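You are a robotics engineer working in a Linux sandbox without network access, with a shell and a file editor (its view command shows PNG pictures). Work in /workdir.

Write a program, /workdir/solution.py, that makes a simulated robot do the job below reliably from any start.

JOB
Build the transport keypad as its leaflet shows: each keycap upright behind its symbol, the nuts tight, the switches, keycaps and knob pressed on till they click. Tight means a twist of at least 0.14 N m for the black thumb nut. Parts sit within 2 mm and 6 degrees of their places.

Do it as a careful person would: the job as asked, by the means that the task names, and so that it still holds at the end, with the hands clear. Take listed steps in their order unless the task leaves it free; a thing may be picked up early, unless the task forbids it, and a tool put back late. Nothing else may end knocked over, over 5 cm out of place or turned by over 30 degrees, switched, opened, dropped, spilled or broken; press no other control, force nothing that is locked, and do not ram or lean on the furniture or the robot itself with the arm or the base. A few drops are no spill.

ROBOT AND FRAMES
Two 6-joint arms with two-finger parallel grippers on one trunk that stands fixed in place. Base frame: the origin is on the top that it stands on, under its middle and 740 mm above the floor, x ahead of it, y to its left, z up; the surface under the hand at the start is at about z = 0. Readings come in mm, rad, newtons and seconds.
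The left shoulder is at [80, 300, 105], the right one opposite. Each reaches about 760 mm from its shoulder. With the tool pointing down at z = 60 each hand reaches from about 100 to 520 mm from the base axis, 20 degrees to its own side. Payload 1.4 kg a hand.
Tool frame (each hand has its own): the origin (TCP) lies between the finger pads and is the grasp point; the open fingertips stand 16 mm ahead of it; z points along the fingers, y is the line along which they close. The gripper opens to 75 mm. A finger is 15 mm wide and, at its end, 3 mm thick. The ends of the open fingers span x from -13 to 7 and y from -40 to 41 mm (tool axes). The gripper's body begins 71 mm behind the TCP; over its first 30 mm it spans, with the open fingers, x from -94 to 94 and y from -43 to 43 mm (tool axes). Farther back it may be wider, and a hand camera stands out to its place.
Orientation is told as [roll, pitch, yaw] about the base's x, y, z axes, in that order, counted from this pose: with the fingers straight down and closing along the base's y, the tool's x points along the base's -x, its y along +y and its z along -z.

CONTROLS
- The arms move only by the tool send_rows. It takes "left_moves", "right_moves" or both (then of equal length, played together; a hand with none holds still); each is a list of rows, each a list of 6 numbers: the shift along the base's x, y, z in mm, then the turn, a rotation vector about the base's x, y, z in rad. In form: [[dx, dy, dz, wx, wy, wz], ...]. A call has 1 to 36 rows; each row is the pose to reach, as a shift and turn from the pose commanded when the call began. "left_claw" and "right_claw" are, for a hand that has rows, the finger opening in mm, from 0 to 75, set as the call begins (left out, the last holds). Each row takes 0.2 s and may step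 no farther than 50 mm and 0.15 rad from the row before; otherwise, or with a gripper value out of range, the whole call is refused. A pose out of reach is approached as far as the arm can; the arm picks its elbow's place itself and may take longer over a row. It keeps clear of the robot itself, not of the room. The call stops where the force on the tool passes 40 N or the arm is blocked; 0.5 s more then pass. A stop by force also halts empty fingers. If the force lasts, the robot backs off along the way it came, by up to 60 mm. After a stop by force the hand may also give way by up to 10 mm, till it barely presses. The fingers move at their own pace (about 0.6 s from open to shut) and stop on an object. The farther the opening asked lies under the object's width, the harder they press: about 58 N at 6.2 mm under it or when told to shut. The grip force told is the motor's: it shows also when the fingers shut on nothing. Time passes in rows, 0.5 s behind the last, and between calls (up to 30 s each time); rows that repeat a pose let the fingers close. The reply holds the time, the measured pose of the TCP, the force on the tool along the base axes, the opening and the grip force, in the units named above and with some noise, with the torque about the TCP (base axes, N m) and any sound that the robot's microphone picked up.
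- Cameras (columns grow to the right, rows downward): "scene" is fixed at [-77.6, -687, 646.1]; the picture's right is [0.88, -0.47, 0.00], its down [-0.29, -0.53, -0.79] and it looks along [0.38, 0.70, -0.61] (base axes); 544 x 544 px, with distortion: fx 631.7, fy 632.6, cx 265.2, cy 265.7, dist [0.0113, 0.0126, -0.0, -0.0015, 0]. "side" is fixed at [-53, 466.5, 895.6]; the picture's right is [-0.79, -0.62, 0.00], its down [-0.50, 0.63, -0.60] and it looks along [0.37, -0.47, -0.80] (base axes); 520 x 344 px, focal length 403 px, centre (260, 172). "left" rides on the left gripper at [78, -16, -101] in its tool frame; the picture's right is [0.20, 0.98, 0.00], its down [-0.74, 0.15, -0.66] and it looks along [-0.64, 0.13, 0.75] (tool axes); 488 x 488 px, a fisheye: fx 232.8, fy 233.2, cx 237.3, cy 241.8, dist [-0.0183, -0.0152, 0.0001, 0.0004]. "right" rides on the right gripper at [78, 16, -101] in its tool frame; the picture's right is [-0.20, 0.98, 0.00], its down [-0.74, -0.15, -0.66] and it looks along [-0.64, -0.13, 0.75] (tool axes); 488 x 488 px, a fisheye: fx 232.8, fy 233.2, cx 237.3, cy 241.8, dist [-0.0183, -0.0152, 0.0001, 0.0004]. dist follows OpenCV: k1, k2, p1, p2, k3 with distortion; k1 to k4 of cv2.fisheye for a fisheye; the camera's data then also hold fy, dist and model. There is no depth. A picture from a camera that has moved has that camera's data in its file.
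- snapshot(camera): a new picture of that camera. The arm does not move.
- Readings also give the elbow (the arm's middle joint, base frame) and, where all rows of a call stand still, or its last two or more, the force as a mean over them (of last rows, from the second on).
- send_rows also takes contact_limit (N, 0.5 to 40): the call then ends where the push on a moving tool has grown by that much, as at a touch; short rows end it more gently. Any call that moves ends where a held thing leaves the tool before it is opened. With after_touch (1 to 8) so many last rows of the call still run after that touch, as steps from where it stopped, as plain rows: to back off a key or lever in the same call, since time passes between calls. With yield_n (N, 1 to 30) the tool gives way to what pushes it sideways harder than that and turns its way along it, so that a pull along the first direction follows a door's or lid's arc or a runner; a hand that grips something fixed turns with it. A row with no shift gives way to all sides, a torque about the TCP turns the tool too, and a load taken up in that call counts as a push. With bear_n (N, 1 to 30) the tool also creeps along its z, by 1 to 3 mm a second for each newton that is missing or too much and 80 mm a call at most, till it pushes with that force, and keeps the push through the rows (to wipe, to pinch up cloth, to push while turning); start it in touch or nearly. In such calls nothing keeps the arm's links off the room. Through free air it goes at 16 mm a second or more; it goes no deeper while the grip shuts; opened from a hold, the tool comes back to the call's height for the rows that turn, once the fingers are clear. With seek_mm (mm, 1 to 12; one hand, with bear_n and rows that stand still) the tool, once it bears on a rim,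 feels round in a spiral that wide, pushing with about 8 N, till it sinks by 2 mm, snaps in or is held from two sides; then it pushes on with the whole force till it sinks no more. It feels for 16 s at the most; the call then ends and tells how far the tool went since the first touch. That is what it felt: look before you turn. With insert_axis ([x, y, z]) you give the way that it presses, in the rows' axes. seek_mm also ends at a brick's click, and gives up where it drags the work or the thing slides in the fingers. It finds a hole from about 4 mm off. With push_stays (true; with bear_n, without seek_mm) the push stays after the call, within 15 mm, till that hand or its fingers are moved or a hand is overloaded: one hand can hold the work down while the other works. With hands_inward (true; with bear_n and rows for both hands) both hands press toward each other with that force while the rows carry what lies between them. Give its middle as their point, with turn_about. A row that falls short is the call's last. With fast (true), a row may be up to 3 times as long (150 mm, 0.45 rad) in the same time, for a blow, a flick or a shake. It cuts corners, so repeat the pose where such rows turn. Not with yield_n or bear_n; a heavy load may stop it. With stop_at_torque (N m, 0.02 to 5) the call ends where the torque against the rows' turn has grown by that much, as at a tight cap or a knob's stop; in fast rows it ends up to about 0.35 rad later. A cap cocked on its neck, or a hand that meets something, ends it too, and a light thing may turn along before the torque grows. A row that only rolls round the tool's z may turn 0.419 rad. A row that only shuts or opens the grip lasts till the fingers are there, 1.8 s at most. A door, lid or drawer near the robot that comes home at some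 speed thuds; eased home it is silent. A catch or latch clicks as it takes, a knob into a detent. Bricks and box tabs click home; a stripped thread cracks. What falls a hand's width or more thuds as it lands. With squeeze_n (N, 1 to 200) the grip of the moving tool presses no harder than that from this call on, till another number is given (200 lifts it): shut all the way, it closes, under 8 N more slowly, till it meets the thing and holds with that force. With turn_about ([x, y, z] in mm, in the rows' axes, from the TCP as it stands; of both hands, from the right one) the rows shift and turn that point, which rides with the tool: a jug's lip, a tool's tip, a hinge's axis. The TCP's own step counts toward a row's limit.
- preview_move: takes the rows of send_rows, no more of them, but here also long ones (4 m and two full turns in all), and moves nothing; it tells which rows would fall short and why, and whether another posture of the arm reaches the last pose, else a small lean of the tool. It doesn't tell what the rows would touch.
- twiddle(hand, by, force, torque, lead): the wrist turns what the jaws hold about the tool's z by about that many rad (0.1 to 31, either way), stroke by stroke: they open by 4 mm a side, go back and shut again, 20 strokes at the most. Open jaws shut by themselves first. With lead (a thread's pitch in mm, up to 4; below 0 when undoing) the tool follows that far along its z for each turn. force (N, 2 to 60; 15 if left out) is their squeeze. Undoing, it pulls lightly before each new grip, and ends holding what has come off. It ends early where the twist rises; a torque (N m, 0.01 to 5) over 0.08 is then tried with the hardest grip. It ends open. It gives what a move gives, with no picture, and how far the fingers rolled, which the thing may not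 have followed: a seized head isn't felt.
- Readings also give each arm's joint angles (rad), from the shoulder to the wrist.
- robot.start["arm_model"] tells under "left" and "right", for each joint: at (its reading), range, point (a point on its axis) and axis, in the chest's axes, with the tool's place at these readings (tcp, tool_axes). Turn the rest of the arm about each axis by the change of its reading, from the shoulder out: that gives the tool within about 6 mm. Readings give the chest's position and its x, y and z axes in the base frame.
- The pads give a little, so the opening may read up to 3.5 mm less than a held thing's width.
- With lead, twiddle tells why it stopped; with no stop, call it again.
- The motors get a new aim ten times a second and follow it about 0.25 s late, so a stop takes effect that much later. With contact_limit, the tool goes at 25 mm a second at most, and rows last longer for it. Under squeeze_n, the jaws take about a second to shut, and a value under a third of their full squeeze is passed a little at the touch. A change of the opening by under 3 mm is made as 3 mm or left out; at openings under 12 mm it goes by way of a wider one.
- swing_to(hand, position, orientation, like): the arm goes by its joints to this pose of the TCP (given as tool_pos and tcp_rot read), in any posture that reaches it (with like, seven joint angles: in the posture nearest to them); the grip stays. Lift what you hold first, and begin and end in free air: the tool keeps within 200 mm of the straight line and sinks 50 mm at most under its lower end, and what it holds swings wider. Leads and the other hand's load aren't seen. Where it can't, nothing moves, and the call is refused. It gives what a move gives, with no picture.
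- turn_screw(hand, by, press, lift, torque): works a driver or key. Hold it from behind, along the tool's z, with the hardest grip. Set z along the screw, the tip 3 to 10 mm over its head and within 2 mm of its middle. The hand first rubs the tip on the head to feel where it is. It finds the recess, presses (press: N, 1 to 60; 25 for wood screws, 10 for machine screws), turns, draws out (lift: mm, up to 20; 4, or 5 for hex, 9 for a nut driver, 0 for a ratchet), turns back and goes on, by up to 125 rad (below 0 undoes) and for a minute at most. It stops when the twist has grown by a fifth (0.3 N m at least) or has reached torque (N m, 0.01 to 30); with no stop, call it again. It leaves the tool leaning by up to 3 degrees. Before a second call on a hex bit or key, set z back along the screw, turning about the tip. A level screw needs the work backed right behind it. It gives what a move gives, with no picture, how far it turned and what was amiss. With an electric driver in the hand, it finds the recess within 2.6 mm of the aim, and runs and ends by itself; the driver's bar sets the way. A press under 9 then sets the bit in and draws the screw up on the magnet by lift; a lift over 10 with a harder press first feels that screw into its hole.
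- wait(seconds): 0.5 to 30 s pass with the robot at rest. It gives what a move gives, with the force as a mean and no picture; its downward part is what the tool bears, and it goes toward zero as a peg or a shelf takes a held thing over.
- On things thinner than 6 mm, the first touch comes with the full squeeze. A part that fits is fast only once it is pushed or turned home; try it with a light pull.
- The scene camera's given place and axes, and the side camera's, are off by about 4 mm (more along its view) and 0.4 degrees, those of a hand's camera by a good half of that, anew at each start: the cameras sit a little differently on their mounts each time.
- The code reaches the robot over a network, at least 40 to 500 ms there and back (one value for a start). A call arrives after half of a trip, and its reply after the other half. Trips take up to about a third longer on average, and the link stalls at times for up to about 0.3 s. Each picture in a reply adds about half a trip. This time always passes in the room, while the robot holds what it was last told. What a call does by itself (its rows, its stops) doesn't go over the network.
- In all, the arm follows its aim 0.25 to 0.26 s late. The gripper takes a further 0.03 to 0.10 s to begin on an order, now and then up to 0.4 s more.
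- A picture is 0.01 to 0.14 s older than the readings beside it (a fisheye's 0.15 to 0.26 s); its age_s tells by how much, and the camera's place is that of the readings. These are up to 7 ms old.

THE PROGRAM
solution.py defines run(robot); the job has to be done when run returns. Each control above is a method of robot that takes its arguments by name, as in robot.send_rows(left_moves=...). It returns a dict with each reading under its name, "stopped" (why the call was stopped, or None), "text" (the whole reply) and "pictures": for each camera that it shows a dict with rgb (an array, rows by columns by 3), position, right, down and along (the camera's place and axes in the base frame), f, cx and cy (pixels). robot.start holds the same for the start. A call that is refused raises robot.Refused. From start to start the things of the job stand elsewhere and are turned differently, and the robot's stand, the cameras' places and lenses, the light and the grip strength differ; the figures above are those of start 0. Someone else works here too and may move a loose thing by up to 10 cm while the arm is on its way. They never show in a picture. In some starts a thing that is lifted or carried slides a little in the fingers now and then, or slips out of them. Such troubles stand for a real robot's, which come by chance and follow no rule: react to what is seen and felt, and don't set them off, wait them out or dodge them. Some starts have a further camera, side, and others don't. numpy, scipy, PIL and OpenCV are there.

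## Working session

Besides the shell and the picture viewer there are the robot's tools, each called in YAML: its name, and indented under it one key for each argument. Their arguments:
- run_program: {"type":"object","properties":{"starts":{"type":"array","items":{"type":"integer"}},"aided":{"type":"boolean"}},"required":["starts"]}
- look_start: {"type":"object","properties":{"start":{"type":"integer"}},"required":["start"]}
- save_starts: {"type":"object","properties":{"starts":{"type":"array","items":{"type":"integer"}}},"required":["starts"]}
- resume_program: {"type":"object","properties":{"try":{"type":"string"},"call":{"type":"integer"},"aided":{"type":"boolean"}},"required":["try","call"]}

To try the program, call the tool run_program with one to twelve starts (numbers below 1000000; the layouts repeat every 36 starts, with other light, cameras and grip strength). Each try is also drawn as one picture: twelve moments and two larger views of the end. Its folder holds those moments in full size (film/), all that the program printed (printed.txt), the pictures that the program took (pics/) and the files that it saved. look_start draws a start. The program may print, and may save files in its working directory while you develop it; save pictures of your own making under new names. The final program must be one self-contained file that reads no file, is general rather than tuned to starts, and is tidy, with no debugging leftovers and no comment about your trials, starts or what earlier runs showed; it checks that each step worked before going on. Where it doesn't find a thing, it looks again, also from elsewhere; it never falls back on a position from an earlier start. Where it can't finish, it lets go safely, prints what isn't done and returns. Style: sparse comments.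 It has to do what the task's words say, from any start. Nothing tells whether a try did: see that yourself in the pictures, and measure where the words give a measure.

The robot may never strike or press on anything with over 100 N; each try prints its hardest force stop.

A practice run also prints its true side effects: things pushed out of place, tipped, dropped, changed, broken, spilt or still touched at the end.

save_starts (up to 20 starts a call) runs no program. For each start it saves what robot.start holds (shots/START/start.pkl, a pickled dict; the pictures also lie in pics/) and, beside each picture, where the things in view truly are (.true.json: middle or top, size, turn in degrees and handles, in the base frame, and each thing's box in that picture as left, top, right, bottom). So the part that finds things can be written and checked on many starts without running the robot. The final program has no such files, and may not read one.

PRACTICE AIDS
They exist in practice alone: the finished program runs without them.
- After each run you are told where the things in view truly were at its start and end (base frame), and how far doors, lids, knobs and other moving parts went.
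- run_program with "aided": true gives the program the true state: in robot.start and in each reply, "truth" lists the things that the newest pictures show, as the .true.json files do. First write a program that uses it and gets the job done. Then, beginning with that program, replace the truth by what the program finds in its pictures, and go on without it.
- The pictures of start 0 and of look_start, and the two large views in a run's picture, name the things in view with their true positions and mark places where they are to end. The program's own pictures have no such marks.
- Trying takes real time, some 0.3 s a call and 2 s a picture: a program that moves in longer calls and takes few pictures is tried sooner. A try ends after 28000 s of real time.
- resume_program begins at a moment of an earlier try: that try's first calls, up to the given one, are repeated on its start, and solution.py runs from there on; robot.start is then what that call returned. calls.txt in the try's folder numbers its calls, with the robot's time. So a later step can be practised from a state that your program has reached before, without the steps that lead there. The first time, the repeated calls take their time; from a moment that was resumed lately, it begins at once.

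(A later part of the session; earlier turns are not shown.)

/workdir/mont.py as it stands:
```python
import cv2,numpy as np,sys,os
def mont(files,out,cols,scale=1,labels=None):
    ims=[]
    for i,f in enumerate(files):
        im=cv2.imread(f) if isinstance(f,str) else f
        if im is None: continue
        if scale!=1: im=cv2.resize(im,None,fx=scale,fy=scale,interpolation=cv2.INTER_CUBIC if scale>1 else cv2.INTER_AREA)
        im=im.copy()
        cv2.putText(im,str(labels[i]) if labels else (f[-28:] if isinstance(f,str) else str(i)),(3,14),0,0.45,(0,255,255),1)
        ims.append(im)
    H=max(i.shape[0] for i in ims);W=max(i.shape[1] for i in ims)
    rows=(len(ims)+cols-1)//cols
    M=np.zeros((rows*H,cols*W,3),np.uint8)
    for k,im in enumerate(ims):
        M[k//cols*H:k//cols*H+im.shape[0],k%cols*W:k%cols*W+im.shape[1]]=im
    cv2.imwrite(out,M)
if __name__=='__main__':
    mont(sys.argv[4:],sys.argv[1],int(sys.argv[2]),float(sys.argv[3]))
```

View /workdir/runs/004_start0/film.png

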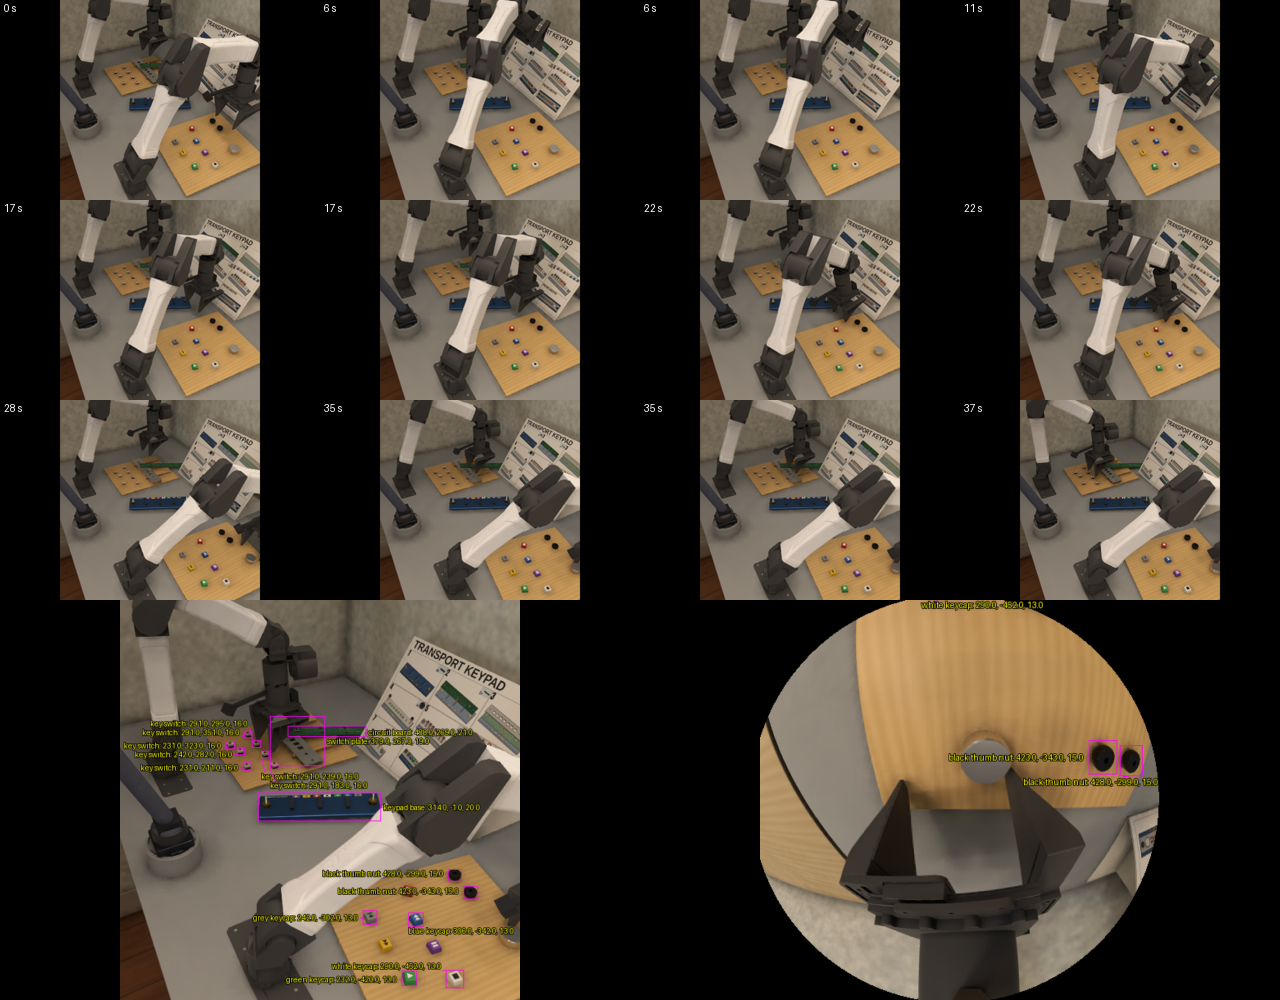

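```bash
cd /workdir/runs/004_start0; ls . pics film; cut -c1-600 printed.txt; head -20 calls.txt | cut -c1-200
```

```text
.:
calls.txt
film
film.png
pics
printed.txt
solution.py

film:
00_0s.png
01_6s.png
02_6s.png
03_11s.png
04_17s.png
05_17s.png
06_22s.png
07_22s.png
08_28s.png
09_35s.png
10_35s.png
11_37s.png

pics:
000_left.json
000_left.png
000_right.json
000_right.png
000_scene.json
000_scene.png
000_side.json
000_side.png
003_right.json
003_right.png
006_right.json
006_right.png
008_right.json
008_right.png
010_right.json
010_right.png
013_right.json
013_right.png
015_right.json
015_right.png
017_right.json
017_right.png
020_right.json
020_right.png
022_right.json
022_right.png
024_right.json
024_right.png
027_right.json
027_right.png
030_right.json
030_right.png
033_right.json
033_right.png
035_right.json
035_right.png
037_left.json
037_left.png
039_left.json
039_left.png
042_left.json
042_left.png
044_left.json
044_left.png
[{'name': 'keypad base', 'centre': [314.0, -1.0, 20.0], 'size': [262.0, 75.0, 40.0], 'yaw': 154.0, 'tilt': 0, 'foot_top_z': [0.0, 40.0]}, {'name': 'circuit board', 'centre': [488.0, 269.0, 21.0], 'size': [256.0, 50.0, 19.0], 'yaw': 162.0, 'tilt': 5, 'foot_top_z': [0.0, 43.0]}, {'name': 'switch plate', 'centre': [379.0, 267.0, 19.0], 'size': [256.0, 50.0, 2.0], 'yaw': -90.0, 'tilt': 0, 'foot_top_z': [18.0, 20.0]}, {'name': 'black thumb nut', 'centre': [437.0, -205.0, 15.0], 'size': [22.0, 22.0, 13.0], 'yaw': 101.0, 'tilt': 0, 'foot_top_z': [8.0, 21.0]}, {'name': 'black thumb nut', 'centre': [43
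[ 300. -250.  250.] [0, 0, 0] 1.2 [368.4, -282.6, 159.9] [0.003, 0.017, -0.003] [-0.2, -0.2, -0.5] None []
[380.   0. 260.] [0, -0.7, 0] 3.8 [444.0, -33.6, 170.6] [0.005, -0.68, 0.002] [-1.1, -1.4, -1.1] None []
[480.   0. 330.] [0, -0.9, 0] 5.7 [543.4, -31.4, 240.7] [0.009, -0.88, -0.005] [4.1, 3.0, 1.4] None []
[500. 100. 330.] [0, -0.9, 0] 6.7 [544.3, -28.4, 244.7] [0.016, -0.888, -0.009] [-1.2, -0.4, 0.5] None []
[ 500. -100.  330.] [0, -0.9, 0] 9.0 [546.6, -227.9, 239.3] [0.002, -0.874, -0.007] [1.8, 0.1, 1.8] None []
[ 470. -100.  200.] [0, -0.7, 0] 10.9 [516.6, -226.8, 115.5] [-0.005, -0.689, 0.002] [-0.1, 0.4, 1.1] None []
[470.   0. 200.] [0, -0.7, 0] 12.7 [515.3, -126.4, 112.7] [0.005, -0.688, -0.002] [-0.4, -0.2, -0.3] None []
[470. 100. 200.] [0, -0.7, 0] 14.4 [515.8, -29.1, 113.3] [0.005, -0.688, -0.002] [-1.1, -1.4, -0.9] None []
[350.   0. 150.] [0, 0, 0] 16.5 [396.7, -125.7, 62.8] [-0.001, 0.012, 0.002] [2.5, 1.2, 0.4] None []
[360. -20.  60.] [0, 0, 0] 18.4 [400.9, -136.2, 22.6] [0.023, -0.009, 0.0] [0.4, 4.2, 23.7] None []
[420. -50.  60.] [0, 0, 0] 19.9 [424.5, -157.5, 24.3] [0.049, 0.14, -0.024] [-5.4, 4.5, 16.5] None []
[300.  10.  60.] [0, 0, 0] 21.9 [407.9, -145.9, 17.9] [-0.069, -0.242, -0.021] [5.8, -9.5, 19.6] None []
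dict_keys(['stopped', 'text', 'taken', 'truth', 'pictures']) taken time: 21.9
left_tool_pos: [397.6, 296.1, 112.4]
left_tcp_rot: [-0.009, 0.019, 0.0]
left_force: [-0.2, 0.0, 0.8]
left_ft_torque: [0.0, 0.01, -0.04]
left_width: 74.9
left_grip_force: 0.1
left_joint angles: [0.007, 0.447, 0.0, 1.33, 1.384, 1.562, 0.007]
left_elbow: [194.1, 298.9, 343.0]
right_tool_pos: [407.9, -145.9, 17.9]
right_tcp_rot: [-0.069, -0.242, -0.021]
right_force: [5.8, -9.5, 19.6]
right_ft_torque: [0.44, -0.06, -0.04]
right_width: 73.8
right_grip_force: 0.0
right_joint angles: [0.442, 0.452, 0.0, 1.684, 0.819, 1.74, 0.454]
right_elbow: [182.1, -242.1, 342.9]
right joints allow a turn about the tool's z of: [1.571, -2.618]
chest position: [0.0, -0.1, 104.9]
chest axes: [[1.0, 0.0, 0.0003], [0.0, 1.0, -0.0001], [-0.0003, 0.0001, 1.0]]
[{'name': 'keypad base', 'centre': [314.0, -1.0, 20.0], 'size': [262.0, 75.0, 40.0], 'yaw': 154.0, 'tilt': 0, 'foot_top_z': [0.0, 40.0]}, {'name': 'circuit board', 'centre': [488.0, 269.0, 21.0], 'size': [256.0, 50.0, 19.0], 'yaw': 162.0, 'tilt': 5, 'foot_top_z': [0.0, 43.0]}, {'name': 'switch plate', 'centre': [379.0, 267.0, 19.0], 'size': [256.0, 50.0, 2.0], 'yaw': -90.0, 'tilt': 0, 'foot_top_z': [18.0, 20.0]}, {'name': 'black thumb nut', 'centre': [448.0, -219.0, 15.0], 'size': [22.0, 22.0, 13.0], 'yaw': 100.0, 'tilt': 0, 'foot_top_z': [8.0, 21.0]}, {'name': 'black thumb nut', 'centre': [44
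[ 300. -250.  150.] [0, 0, 0] 24.8 [347.5, -376.6, 61.2] [0.004, 0.009, 0.0] [-1.1, 0.6, -0.3] None []
[ 330. -260.   60.] [0, 0, 0] 26.7 [352.5, -383.5, 26.9] [-0.021, 0.075, -0.023] [-0.1, 0.5, 1.4] stopped in row 5 (right hand): the force on the tool passed its limit at 40 N (the readings are from after the stop); the commanded pose is now the measured one []
[ 440. -260.   60.] [0, 0, 0] 28.4 [457.0, -384.0, 25.1] [-0.019, 0.091, -0.014] [-3.0, 0.8, 0.8] None []
[ 400. -350.   60.] [0, 0, 0] 30.2 [431.2, -468.3, 24.7] [0.0, 0.051, -0.014] [1.9, 0.3, 1.9] None []
[{'name': 'keypad base', 'centre': [314.0, -1.0, 20.0], 'size': [262.0, 75.0, 40.0], 'yaw': 154.0, 'tilt': 0, 'foot_top_z': [0.0, 40.0]}, {'name': 'circuit board', 'centre': [488.0, 269.0, 21.0], 'size': [256.0, 50.0, 19.0], 'yaw': 162.0, 'tilt': 5, 'foot_top_z': [0.0, 43.0]}, {'name': 'switch plate', 'centre': [379.0, 267.0, 19.0], 'size': [256.0, 50.0, 2.0], 'yaw': -90.0, 'tilt': 0, 'foot_top_z': [18.0, 20.0]}, {'name': 'black thumb nut', 'centre': [428.0, -299.0, 15.0], 'size': [22.0, 22.0, 13.0], 'yaw': 97.0, 'tilt': 0, 'foot_top_z': [8.0, 21.0]}, {'name': 'black thumb nut', 'centre': [423
[430. 270.  90.] [0, 0, 0] 31.5 [426.3, 271.0, 90.8] [-0.007, 0.005, -0.002] [-2.2, -0.3, -0.4] None []
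[500. 270.  90.] [0, 0, 0] 32.8 [483.0, 269.6, 90.6] [-0.006, -0.014, 0.002] [-5.1, 0.3, -2.0] None []
[400. 200.  70.] [0, 0, 0] 34.8 [382.4, 199.2, 66.9] [-0.007, 0.003, -0.002] [1.3, -1.2, 0.3] None []
[310. 240.  60.] [0, 0, 0] 36.5 [291.8, 237.1, 57.2] [-0.007, 0.002, 0.003] [1.5, -1.1, -0.1] None []
1 1.2 s send_rows
2 3.8 s send_rows
3 3.9 s snapshot
4 5.7 s send_rows
5 5.8 s snapshot
6 6.7 s send_rows
7 6.7 s snapshot
8 9.0 s send_rows
9 9.1 s snapshot
10 10.9 s send_rows
11 11.0 s snapshot
12 12.7 s send_rows
13 12.7 s snapshot
14 14.4 s send_rows
15 14.5 s snapshot
16 16.5 s send_rows
17 16.8 s snapshot
18 18.4 s send_rows
19 18.5 s snapshot
20 19.9 s send_rows
```

```bash
cd /workdir; python3 mont.py v/a.png 4 1 runs/004_start0/pics/{003,006,008,010,013,015,017,020}_right.png runs/004_start0/pics/{037,039,042,044}_left.png
```

```text
(no output)
```

View /workdir/v/a.png

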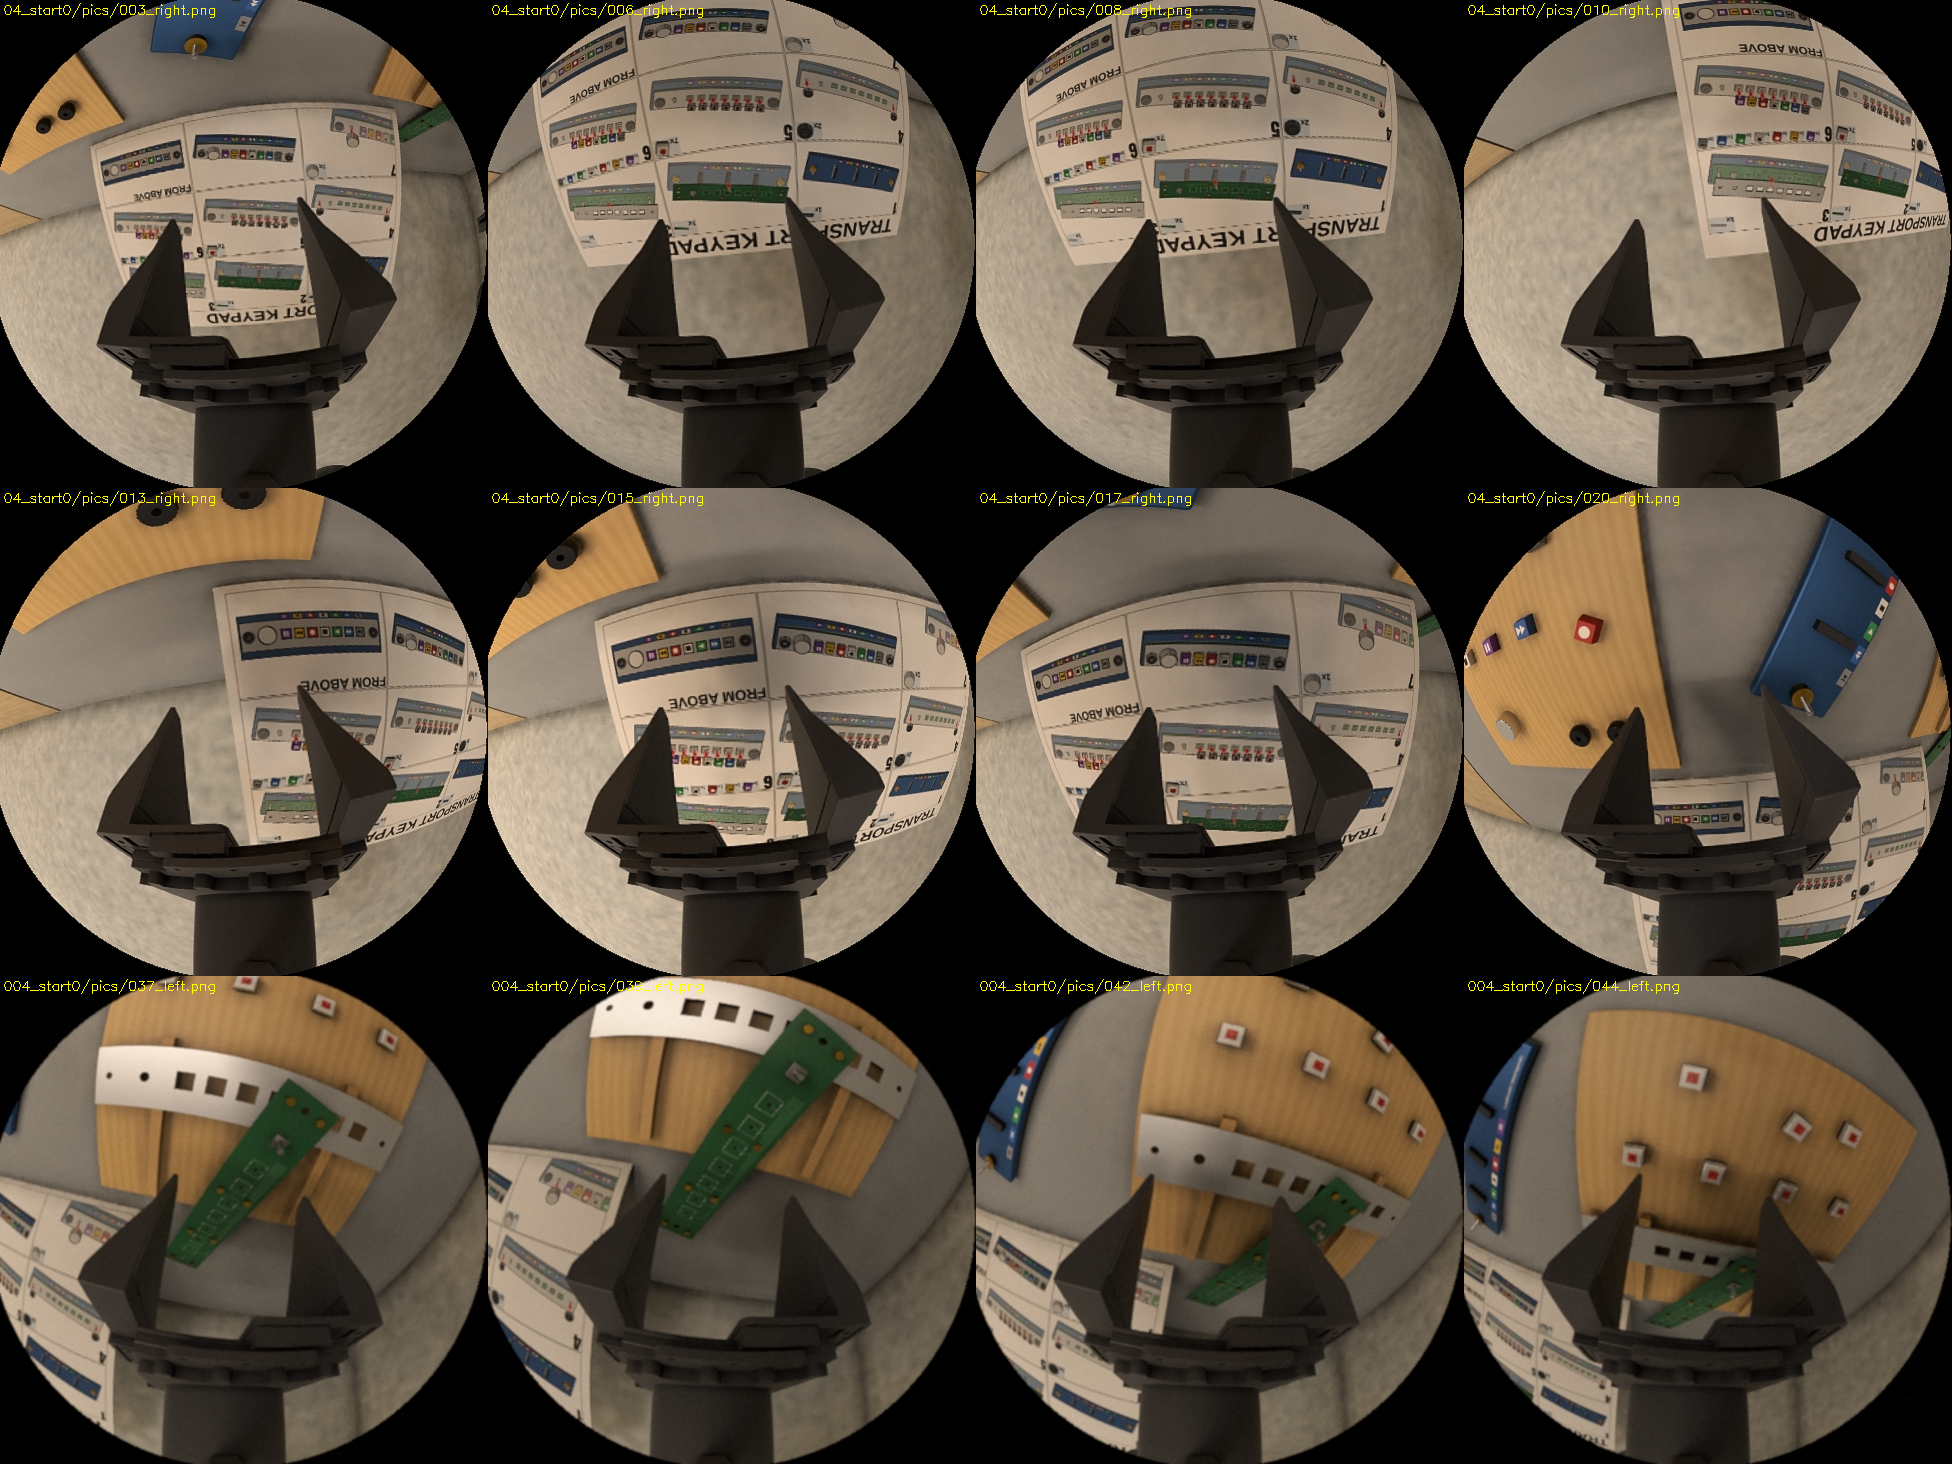

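```bash
cd /workdir; python3 -c "
import cv2,numpy as np
from mont import mont
def c(f,x0,x1,y0,y1,s):
    im=cv2.imread('runs/004_start0/pics/'+f+'.png')[y0:y1,x0:x1][::-1,::-1]
    return cv2.resize(im,None,fx=s,fy=s,interpolation=cv2.INTER_CUBIC)
mont([c('013_right',220,400,100,200,5),c('015_right',110,290,115,215,5),c('006_right',140,320,140,240,5),c('010_right',230,410,120,240,5),c('006_right',140,320,40,140,5),c('006_right',290,430,30,210,4)],'v/a.png',2)
"
```

```text
(no output)
```

View /workdir/v/a.png

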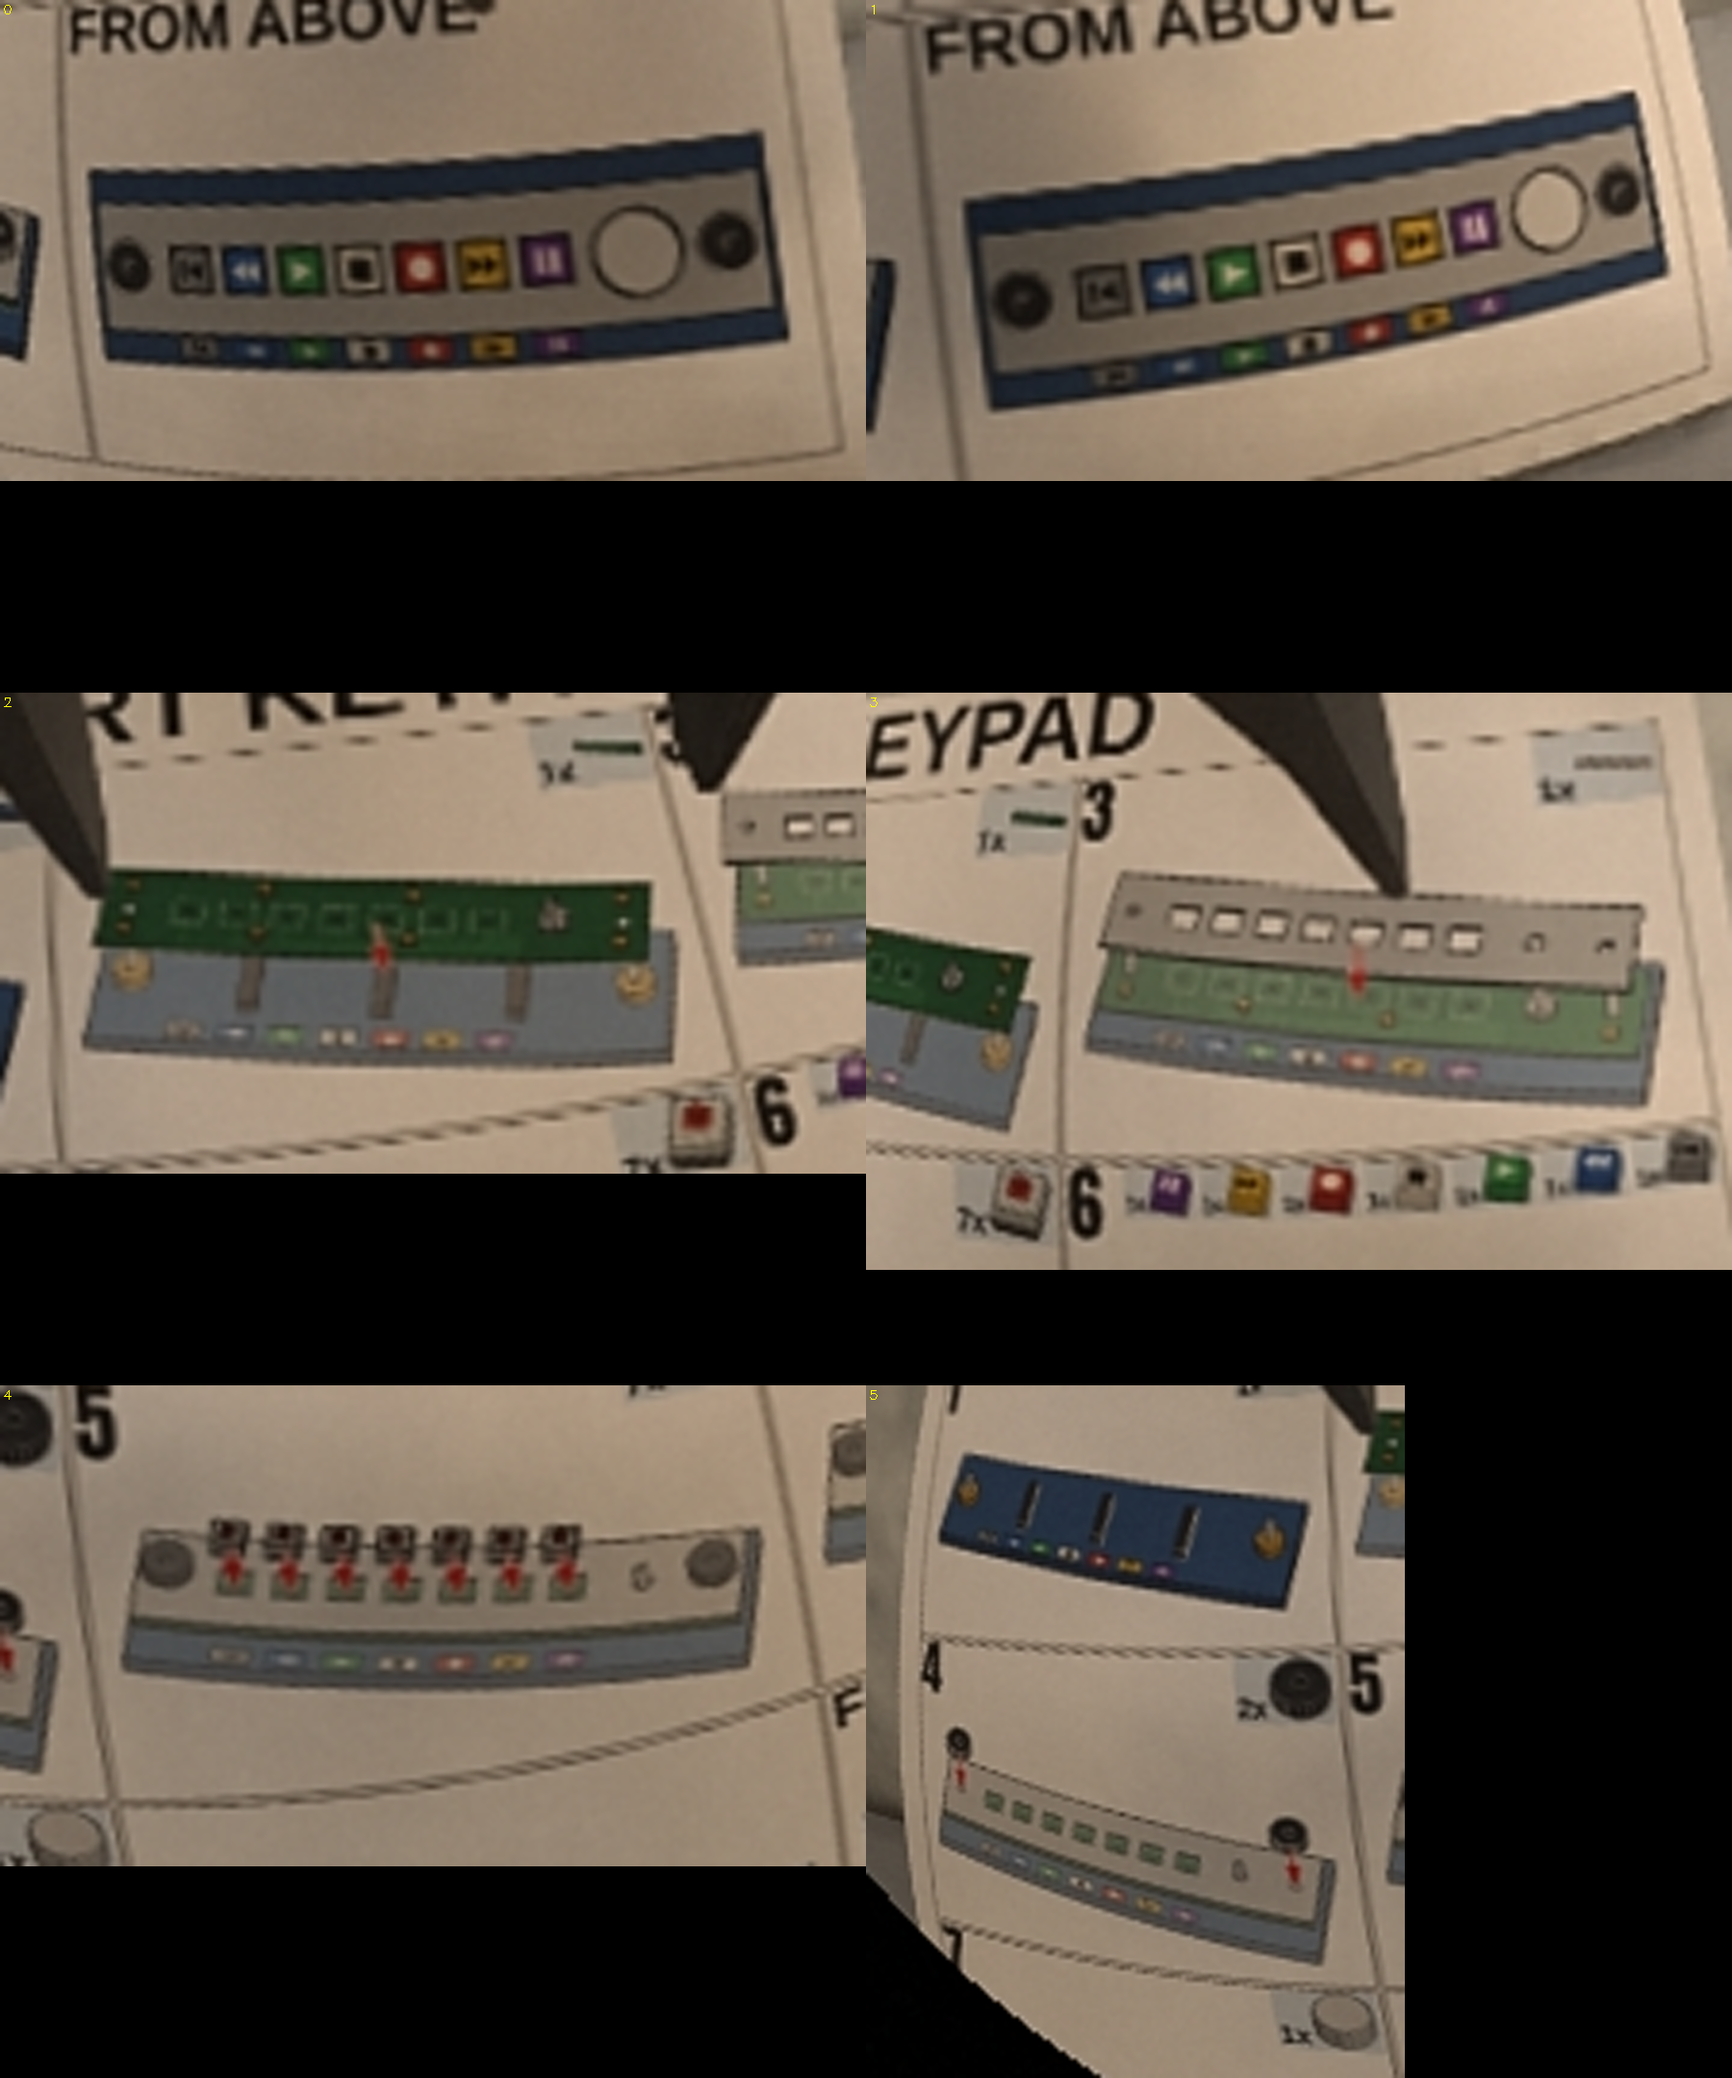

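```bash
cd /workdir; cat > k0.py <<'E'
import numpy as np,pickle,json,glob
from scipy.spatial.transform import Rotation as Rot
np.set_printoptions(precision=2,suppress=True,linewidth=200)
for s in (0,1,5,12):
  d=pickle.load(open(f'shots/{s}/start.pkl','rb'))
  for h in('left','right'):
    m=d['arm_model'][h]
    idx=[0,1,3,4,5,6]
    P=np.array(m['point'])[idx];A=np.array(m['axis'])[idx];at=np.array(m['at'])[idx]
    q0=np.array([0,0,np.pi/2,np.pi/2,np.pi/2,0])
    R=np.eye(3);t=np.zeros(3);Ps=[];As=[]
    for p,a,dq in zip(P,A,q0-at):
        Ps.append(R@p+t);As.append(R@a)
        r=Rot.from_rotvec(a/np.linalg.norm(a)*dq).as_matrix()
        t=t+R@(p-r@p);R=R@r
    print(s,h,np.array(Ps).tolist().__repr__() if 0 else np.array(Ps).ravel(),'\n  ',np.array(As).ravel(),'\n  ',R@m['tcp']+t,(R@np.array(m['tool_axes']).T).ravel())
for s in range(36):
    best=[]
    for f in glob.glob(f'shots/{s}/pics/*.true.json'):
        t=json.load(open(f))['things']
        if len(t)>len(best): best=t
    L=np.array([60,300]);Rr=np.array([60,-300])
    o=f'{s:2d} '
    def dd(n,S): 
        return [int(np.linalg.norm(np.array(t['centre'][:2])-S)) for t in best if n in t['name']]
    b=best[0]
    print(o,'base',b['centre'][:2],b['yaw'],dd('base',L),dd('base',Rr),'pcb',dd('circuit',L),'plate',dd('plate',L),'sw',min(dd('key switch',L)),max(dd('key switch',L)),'nut',dd('nut',Rr),dd('nut',L),'cap',dd('cap',Rr),[int(t['yaw']) for t in best if 'cap' in t['name']],[t['tilt'] for t in best if t['tilt'] and 'circ' not in t['name']])
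E
python3 k0.py
```

```text
0 left [ 60.   300.   -40.9   80.   300.02   0.    79.98 300.02 264.03 324.97 299.96 324.1  364.48 299.99 250.13 324.94 300.02 214.78] 
   [ 0.  0. -1. -0.  1.  0. -0.  1. -0. -0.  1. -0.  1.  0.  0. -0.  0.  1.] 
   [281.   300.05  83.82] [-1.  0.  0.  0.  1. -0. -0. -0. -1.]
0 right [  60.   -300.    -40.9    80.   -300.02    0.     79.98 -299.94  264.08  325.01 -299.98  324.02  364.5  -300.01  250.04  325.   -299.98  214.76] 
   [ 0.  0.  1.  0.  1.  0.  0.  1. -0.  0.  1. -0. -1.  0.  0. -0.  0. -1.] 
   [ 280.97 -300.01   83.79] [-1.  0. -0.  0.  1.  0.  0. -0. -1.]
1 left [ 60.   300.   -40.9   80.   299.93   0.    80.01 299.99 264.07 324.97 299.96 323.99 364.48 300.01 249.97 325.01 300.   214.68] 
   [ 0.  0. -1. -0.  1.  0. -0.  1.  0. -0.  1.  0.  1.  0.  0. -0.  0.  1.] 
   [281.01 300.02  83.73] [-1. -0.  0.  0.  1. -0. -0. -0. -1.]
1 right [  60.   -300.    -40.9    80.   -299.94    0.     79.97 -299.94  264.08  325.01 -299.95  324.02  364.52 -300.01  250.06  324.94 -299.98  214.76] 
   [ 0.  0.  1.  0.  1.  0.  0.  1. -0.  0.  1. -0. -1.  0. -0.  0. -0. -1.] 
   [ 280.95 -300.02   83.77] [-1. -0.  0. -0.  1. -0. -0. -0. -1.]
5 left [ 60.   300.   -40.9   80.   299.94   0.    79.99 299.96 264.04 325.   299.97 324.03 364.52 300.04 250.01 325.04 300.03 214.71] 
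   [ 0.  0. -1.  0.  1.  0.  0.  1. -0.  0.  1. -0.  1. -0. -0.  0.  0.  1.] 
   [281.01 299.99  83.73] [-1.  0. -0.  0.  1. -0.  0. -0. -1.]
5 right [  60.   -300.    -40.9    80.   -299.94    0.     79.97 -299.98  263.99  324.99 -299.98  323.96  364.47 -300.05  250.03  325.03 -300.    214.71] 
   [ 0.  0.  1.  0.  1.  0.  0.  1.  0.  0.  1.  0. -1.  0.  0. -0. -0. -1.] 
   [ 281.02 -300.04   83.7 ] [-1.  0. -0.  0.  1. -0.  0. -0. -1.]
12 left [ 60.   300.   -40.9   80.03 299.99   0.    80.03 299.94 264.   325.02 299.96 324.06 364.44 300.03 250.03 324.97 299.98 214.76] 
   [ 0.  0. -1.  0.  1.  0.  0.  1.  0.  0.  1.  0.  1. -0. -0.  0.  0.  1.] 
   [280.99 300.    83.77] [-1.  0. -0.  0.  1. -0.  0.  0. -1.]
12 right [  60.   -300.    -40.9    80.   -300.02   -0.     79.98 -299.99  264.08  324.95 -299.94  324.02  364.45 -300.05  250.05  324.97 -300.05  214.77] 
   [ 0.  0.  1.  0.  1.  0.  0.  1.  0.  0.  1. -0. -1.  0. -0.  0. -0. -1.] 
   [ 281.02 -300.06   83.72] [-1.  0.  0.  0.  1. -0. -0.  0. -1.]
 0  base [314.0, -1.0] 154.0 [393] [392] pcb [429] plate [320] sw 172 258 nut [388, 379] [630, 665] cap [206, 263, 196, 261] [-94, -94, -21, -94] []
 1  base [208.0, 39.0] -148.0 [300] [369] pcb [341] plate [266] sw 114 212 nut [338, 319] [564, 615] cap [177, 227, 143, 231] [-91, -91, -26, -105] []
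 2  base [260.0, 135.0] 167.0 [259] [478] pcb [426] plate [320] sw 161 272 nut [393, 374] [568, 606] cap [247, 288, 191, 254] [-95, -95, -95, -95] []
 3  base [318.0, 105.0] -170.0 [323] [480] pcb [414] plate [328] sw 185 279 nut [385, 376] [554, 610] cap [241, 273, 184, 262] [-92, -140, 142, -92] []
 4  base [320.0, 48.0] -176.0 [362] [434] pcb [443] plate [328] sw 160 282 nut [395, 370] [548, 594] cap [222, 282, 188, 236] [135, -91, -91, 38] []
 5  base [341.0, 34.0] 8.0 [386] [436] pcb [422] plate [337] sw 193 296 nut [406, 378] [555, 599] cap [258, 292, 193, 240] [-87, -95, -95, 21] []
 6  base [241.0, -171.0] -46.0 [504] [222] pcb [402] plate [324] sw 175 322 nut [314, 333] [742, 791] cap [171, 246, 245, 312] [101, -94, -94, -94] []
 7  base [359.0, 35.0] -8.0 [399] [449] pcb [289] plate [325] sw 180 270 nut [371, 362] [575, 616] cap [227, 272, 180, 248] [-94, -94, -94, -94] []
 8  base [304.0, -189.0] -12.0 [546] [268] pcb [455] plate [337] sw 179 312 nut [352, 358] [721, 772] cap [191, 266, 234, 334] [-94, -94, -170, -118] []
 9  base [356.0, 99.0] -19.0 [357] [496] pcb [381] plate [322] sw 166 280 nut [376, 368] [547, 606] cap [228, 278, 187, 255] [25, -91, -91, -91] []
10  base [249.0, 18.0] -7.0 [339] [369] pcb [389] plate [263] sw 113 231 nut [328, 320] [579, 637] cap [169, 216, 136, 205] [-96, -96, 18, -96] []
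11  base [340.0, 48.0] -26.0 [376] [446] pcb [389] plate [320] sw 172 253 nut [401, 394] [546, 610] cap [243, 288, 194, 271] [-90, -90, -90, 17] []
12  base [290.0, 132.0] -154.0 [284] [489] pcb [522] plate [384] sw 238 386 nut [449, 416] [491, 533] cap [304, 335, 230, 281] [-90, -90, -90, -90] []
13  base [225.0, 36.0] -18.0 [311] [374] pcb [340] plate [269] sw 127 204 nut [332, 318] [559, 599] cap [147, 223, 148, 205] [-99, -88, -88, 70] []
14  base [346.0, 51.0] -35.0 [379] [452] pcb [393] plate [321] sw 167 270 nut [397, 376] [563, 611] cap [236, 292, 210, 266] [-90, 101, 51, -90] []
15  base [304.0, 130.0] -157.0 [297] [494] pcb [449] plate [370] sw 208 370 nut [449, 416] [491, 533] cap [304, 335, 230, 281] [-90, -90, -90, -90] []
16  base [306.0, 25.0] -14.0 [368] [407] pcb [400] plate [314] sw 156 248 nut [361, 346] [634, 662] cap [194, 255, 188, 262] [-94, -94, -94, -94] []
17  base [330.0, 35.0] -15.0 [378] [430] pcb [404] plate [317] sw 169 245 nut [378, 360] [544, 595] cap [215, 258, 184, 247] [-85, -88, -85, -53] []
18  base [266.0, 55.0] -12.0 [320] [410] pcb [365] plate [327] sw 170 280 nut [387, 367] [561, 610] cap [213, 280, 189, 260] [-9, 77, -89, -89] []
19  base [309.0, 23.0] 175.0 [372] [407] pcb [352] plate [275] sw 119 222 nut [335, 324] [564, 608] cap [184, 222, 133, 196] [143, -95, -95, -15] []
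20  base [317.0, 51.0] -171.0 [357] [435] pcb [363] plate [314] sw 166 247 nut [363, 344] [579, 643] cap [180, 259, 188, 273] [-161, -82, 76, -82] []
21  base [285.0, -177.0] -166.0 [527] [256] pcb [384] plate [312] sw 163 321 nut [287, 328] [719, 791] cap [174, 247, 262, 319] [-88, -88, -88, -81] []
22  base [346.0, 87.0] -139.0 [356] [481] pcb [356] plate [324] sw 189 271 nut [386, 357] [547, 591] cap [238, 273, 171, 231] [-96, -96, -96, -96] []
23  base [220.0, 62.0] -28.0 [286] [395] pcb [433] plate [288] sw 130 247 nut [336, 315] [521, 574] cap [221, 136, 207, 262] [-163, -87, -87, -172] []
24  base [287.0, 50.0] -22.0 [337] [417] pcb [470] plate [332] sw 177 290 nut [403, 381] [557, 604] cap [244, 291, 215, 268] [-90, -90, -117, -90] []
25  base [395.0, 69.0] -60.0 [406] [498] pcb [383] plate [322] sw 180 272 nut [375, 357] [547, 598] cap [212, 255, 165, 254] [-86, -97, 67, 115] []
26  base [364.0, 35.0] -176.0 [403] [452] pcb [459] plate [321] sw 168 287 nut [383, 357] [539, 586] cap [230, 271, 188, 235] [-92, -92, -104, -92] []
27  base [324.0, -175.0] 176.0 [543] [292] pcb [364] plate [348] sw 191 326 nut [335, 347] [690, 746] cap [183, 249, 259, 320] [-83, -53, -25, -83] []
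28  base [330.0, 42.0] -29.0 [373] [435] pcb [370] plate [324] sw 169 281 nut [397, 373] [560, 606] cap [239, 284, 192, 240] [-92, -92, -92, 153] []
29  base [260.0, 88.0] 158.0 [291] [436] pcb [445] plate [324] sw 171 295 nut [397, 363] [563, 615] cap [236, 285, 197, 266] [-90, -90, -90, -90] []
30  base [256.0, 24.0] -6.0 [338] [378] pcb [442] plate [327] sw 174 273 nut [381, 343] [558, 614] cap [246, 267, 178, 228] [-100, 37, -100, 170] []
31  base [239.0, 92.0] 140.0 [274] [430] pcb [396] plate [271] sw 114 233 nut [345, 340] [511, 571] cap [188, 233, 137, 215] [-85, -85, -71, -85] []
32  base [298.0, 81.0] 13.0 [323] [449] pcb [402] plate [322] sw 167 247 nut [371, 350] [555, 604] cap [211, 259, 167, 241] [-90, -90, 67, -90] []
33  base [258.0, -149.0] 174.0 [490] [249] pcb [451] plate [345] sw 195 316 nut [342, 360] [692, 753] cap [172, 268, 236, 310] [-60, -6, -92, -92] []
34  base [324.0, 89.0] 14.0 [337] [470] pcb [429] plate [327] sw 185 290 nut [399, 375] [553, 599] cap [230, 294, 191, 255] [166, -59, -93, -93] []
35  base [338.0, 67.0] -175.0 [362] [460] pcb [443] plate [325] sw 171 275 nut [385, 364] [535, 585] cap [224, 276, 184, 254] [-86, -73, -86, -86] []
```

```bash
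cd /workdir; mkdir -p src; cat > kin.py <<'E'
import numpy as np
from scipy.spatial.transform import Rotation as Rot
R0=np.diag([-1.,1,-1])
def rx(a): c,s=np.cos(a),np.sin(a); return np.array([[1,0,0],[0,c,-s],[0,s,c]])
def ry(a): c,s=np.cos(a),np.sin(a); return np.array([[c,0,s],[0,1,0],[-s,0,c]])
def rz(a): c,s=np.cos(a),np.sin(a); return np.array([[c,-s,0],[s,c,0],[0,0,1]])
def rot(rpy): return Rot.from_euler('xyz',rpy).as_matrix()@R0
def rpy(R): return Rot.from_matrix(R@R0).as_euler('xyz')
def se3(R,p):
    T=np.eye(4);T[:3,:3]=R;T[:3,3]=p;return T
SH={'left':np.array([60,300,105.]),'right':np.array([60,-300,105.])}
L1,L2,A2=264.,np.hypot(245,60),np.arctan2(60,245)
def q_of(h,j):
    s=1 if h=='right' else -1
    return np.array([s*j[0],j[1],j[3],j[4],-s*(j[5]-np.pi/2),-s*j[6]])
def fk(h,q,frames=False):
    T=se3(rz(q[0]),SH[h]);F=[T]
    for R,p in ((ry(q[1]),(20,0,0)),(ry(q[2]-np.pi/2),(0,0,264)),(ry(q[3]-np.pi/2),(245,0,60)),(rx(q[4]),(0,0,-74)),(rz(q[5]),(0,0,0)),(R0,(-44,0,-166.25))):
        T=T@se3(R,p);F.append(T)
    return F if frames else T
def ik(h,T):
    R=T[:3,:3];C=T[:3,3]+R@[-44,0,-166.25]-SH[h]
    a=np.arctan2(C[1],C[0])
    b,c,d=Rot.from_matrix(rz(-a)@R@R0).as_euler('YXZ')
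    W=rz(-a)@C+ry(b)@[0,0,74]-[20,0,0]
    D=np.hypot(W[0],W[2])
    k=(L1**2+L2**2-D*D)/(2*L1*L2)
    if abs(k)>1: return None
    e=np.arccos(k)
    q2=np.arctan2(W[0],W[2])-np.arccos(np.clip((L1**2+D*D-L2**2)/(2*L1*D),-1,1))
    q3=np.pi-e+A2
    return np.array([a,q2,q3,b+np.pi-q2-q3,c,d])
LO=np.array([-2.5,-1.53,0.3,-1.53,-1.53,-2.05]);HI=np.array([2.5,2.05,3.05,1.53,1.53,2.05])
def ok(h,T):
    q=ik(h,T)
    return q is not None and (q>LO).all() and (q<HI).all()
if __name__=='__main__':
    import pickle
    np.set_printoptions(precision=3,suppress=True)
    d=pickle.load(open('shots/0/start.pkl','rb'))
    for h in SH:
        q=q_of(h,d['arm_model'][h]['at']);T=fk(h,q)
        print(q,T[:3,3],rpy(T[:3,:3]),d[h+'_tool_pos'],d[h+'_tcp_rot'],ik(h,T))
    q=q_of('right',[0.442, 0.452, 0.0, 1.684, 0.819, 1.74, 0.454]);T=fk('right',q);print(T[:3,3],rpy(T[:3,:3]),q,ik('right',T))
    for z in (20,40,80,120,150,170):
      for yaw in (0,1.57):
        rr=[r for r in range(0,600,5) if ok('right',se3(rot([0,0,yaw]),[60+r,-300,z]))]
        print(z,yaw,rr[0] if rr else None,rr[-1] if rr else None)
E
python3 kin.py
```

```text
[-0.006  0.447  1.33   1.384 -0.008  0.006] [397.667 296.346 112.323] [-0.008  0.019  0.   ] [397.6, 296.3, 112.4] [-0.007, 0.019, 0.0] [-0.006  0.447  1.33   1.384 -0.008  0.006]
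[ 0.006  0.464  1.281  1.429  0.003 -0.008] [ 398.106 -296.994  119.165] [ 0.003  0.032 -0.002] [398.0, -297.1, 119.1] [0.004, 0.031, -0.002] [ 0.006  0.464  1.281  1.429  0.003 -0.008]
[ 407.514 -145.477   17.662] [-0.069 -0.242 -0.019] [ 0.442  0.452  1.684  0.819 -0.169 -0.454] [ 0.442  0.452  1.684  0.819 -0.169 -0.454]
20 0 0 465
20 1.57 0 505
40 0 0 455
40 1.57 0 495
80 0 20 425
80 1.57 45 470
120 0 60 385
120 1.57 95 430
150 0 105 340
150 1.57 145 380
170 0 160 290
170 1.57 200 330
```

```bash
cd /workdir; cat > dev.py <<'E'
import sys; sys.path.insert(0,'/workdir')
from kin import *
import pickle
np.set_printoptions(precision=2,suppress=True,linewidth=200)
class Rig:
    def __init__(s,robot):
        s.r=robot;s.last=robot.start;s.log=[('start',robot.start)]
        s.cmd={h:s.meas(h) for h in SH}
    def meas(s,h): return se3(rot(s.last[h+'_tcp_rot']),s.last[h+'_tool_pos'])
    def path(s,h,Ts,claw=None,quiet=False,**kw):
        C=s.cmd[h]
        rows=[list(map(float,np.r_[T[:3,3]-C[:3,3],Rot.from_matrix(T[:3,:3]@C[:3,:3].T).as_rotvec()])) for T in Ts]
        if claw is not None: kw[h+'_claw']=claw
        r=s.r.send_rows(**{h+'_moves':rows},**kw);s.last=r
        s.cmd[h]=s.meas(h) if r['stopped'] else Ts[-1]
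        s.log.append(('move',h,Ts[-1],r))
        M=s.meas(h)
        extra=[l for l in r['text'].split('\n') if not l.startswith(('left_','right_','time','chest','right joints','left joints'))]
        if not quiet: print(h,'t%.1f'%r['time'],Ts[-1][:3,3],'err',M[:3,3]-Ts[-1][:3,3],np.degrees(Rot.from_matrix(M[:3,:3]@Ts[-1][:3,:3].T).as_rotvec()),'F',r[h+'_force'],'w',r[h+'_width'],extra)
        return r
    def line(s,A,B,step=25,astep=0.12):
        d=B[:3,3]-A[:3,3];w=Rot.from_matrix(B[:3,:3]@A[:3,:3].T).as_rotvec()
        n=int(max(np.linalg.norm(d)/step,np.linalg.norm(w)/astep))+1
        return [se3(Rot.from_rotvec(w*t).as_matrix()@A[:3,:3],A[:3,3]+d*t) for t in np.arange(1,n+1)/n]
    def go(s,h,p,r=None,hold=1,step=25,**kw):
        T=p if r is None else se3(rot(r),p)
        Ts=s.line(s.cmd[h],T,step)
        if not all(ok(h,t) for t in Ts): print('unreachable',p,r);return None
        return s.path(h,Ts+[T]*hold,**kw)
    def snap(s,c):
        r=s.r.snapshot(camera=c);s.log.append(('snap',c,r,s.last));return r['pictures'][c]
    def save(s,n='log.pkl'): pickle.dump(s.log,open(n,'wb'))
E
cat > solution.py <<'E'
import sys; sys.path.insert(0,'/workdir')
from dev import *
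def run(robot):
    g=Rig(robot)
    h='right'
    def V(p,r):
        if g.go(h,p,r,hold=2): g.snap(h)
    g.go(h,[350,-250,120],[0,0,0])
    # steps
    p=np.array([350,-250,120.])
    for ax in range(3):
        for d in [1,1,1,1,1,1,-1,-1,-1,-1,-1,-1,-1,-1]:
            p[ax]+=d
            g.go(h,p.copy(),[0,0,0],hold=1)
    print('wait',robot.wait(seconds=3)['right_tool_pos'])
    V([330,-60,120],[0,0,0.3])
    for k in range(-2,4):
        u=np.array([np.cos(-0.45),np.sin(-0.45),0]);c=np.array([314,-1,65])
        V(c+u*k*45,[0,0,-0.45])
    for k in range(3,-4,-1):
        V(c+u*k*42,[0,0,-0.45+1.57])
    V([300,-20,110],[0,0,1.12])
    V([300,-100,100],[0,0,1.12])
    V([330,-120,70],[0,-0.5,1.12])
    V([260,-90,70],[0,-0.5,1.12])
    V([300,-20,90],[0,0,2.2])
    V([300,-20,90],[0,0,1.2])
    V([300,-20,90],[0,0,0.2])
    V([300,-20,90],[0,0,-1.0])
    V([330,-250,100],[0,0,0])
    for p in ([270,-230,55],[270,-320,55],[340,-340,55],[340,-240,55],[440,-225,55],[470,-225,55],[440,-330,55]):
        V(p,[0,0,0])
    for w in (50,30,15,0,75):
        g.go(h,[400,-300,80],[0,0,0],claw=w,hold=5);g.snap(h)
    g.save()
E
```

```text
(no output)
```

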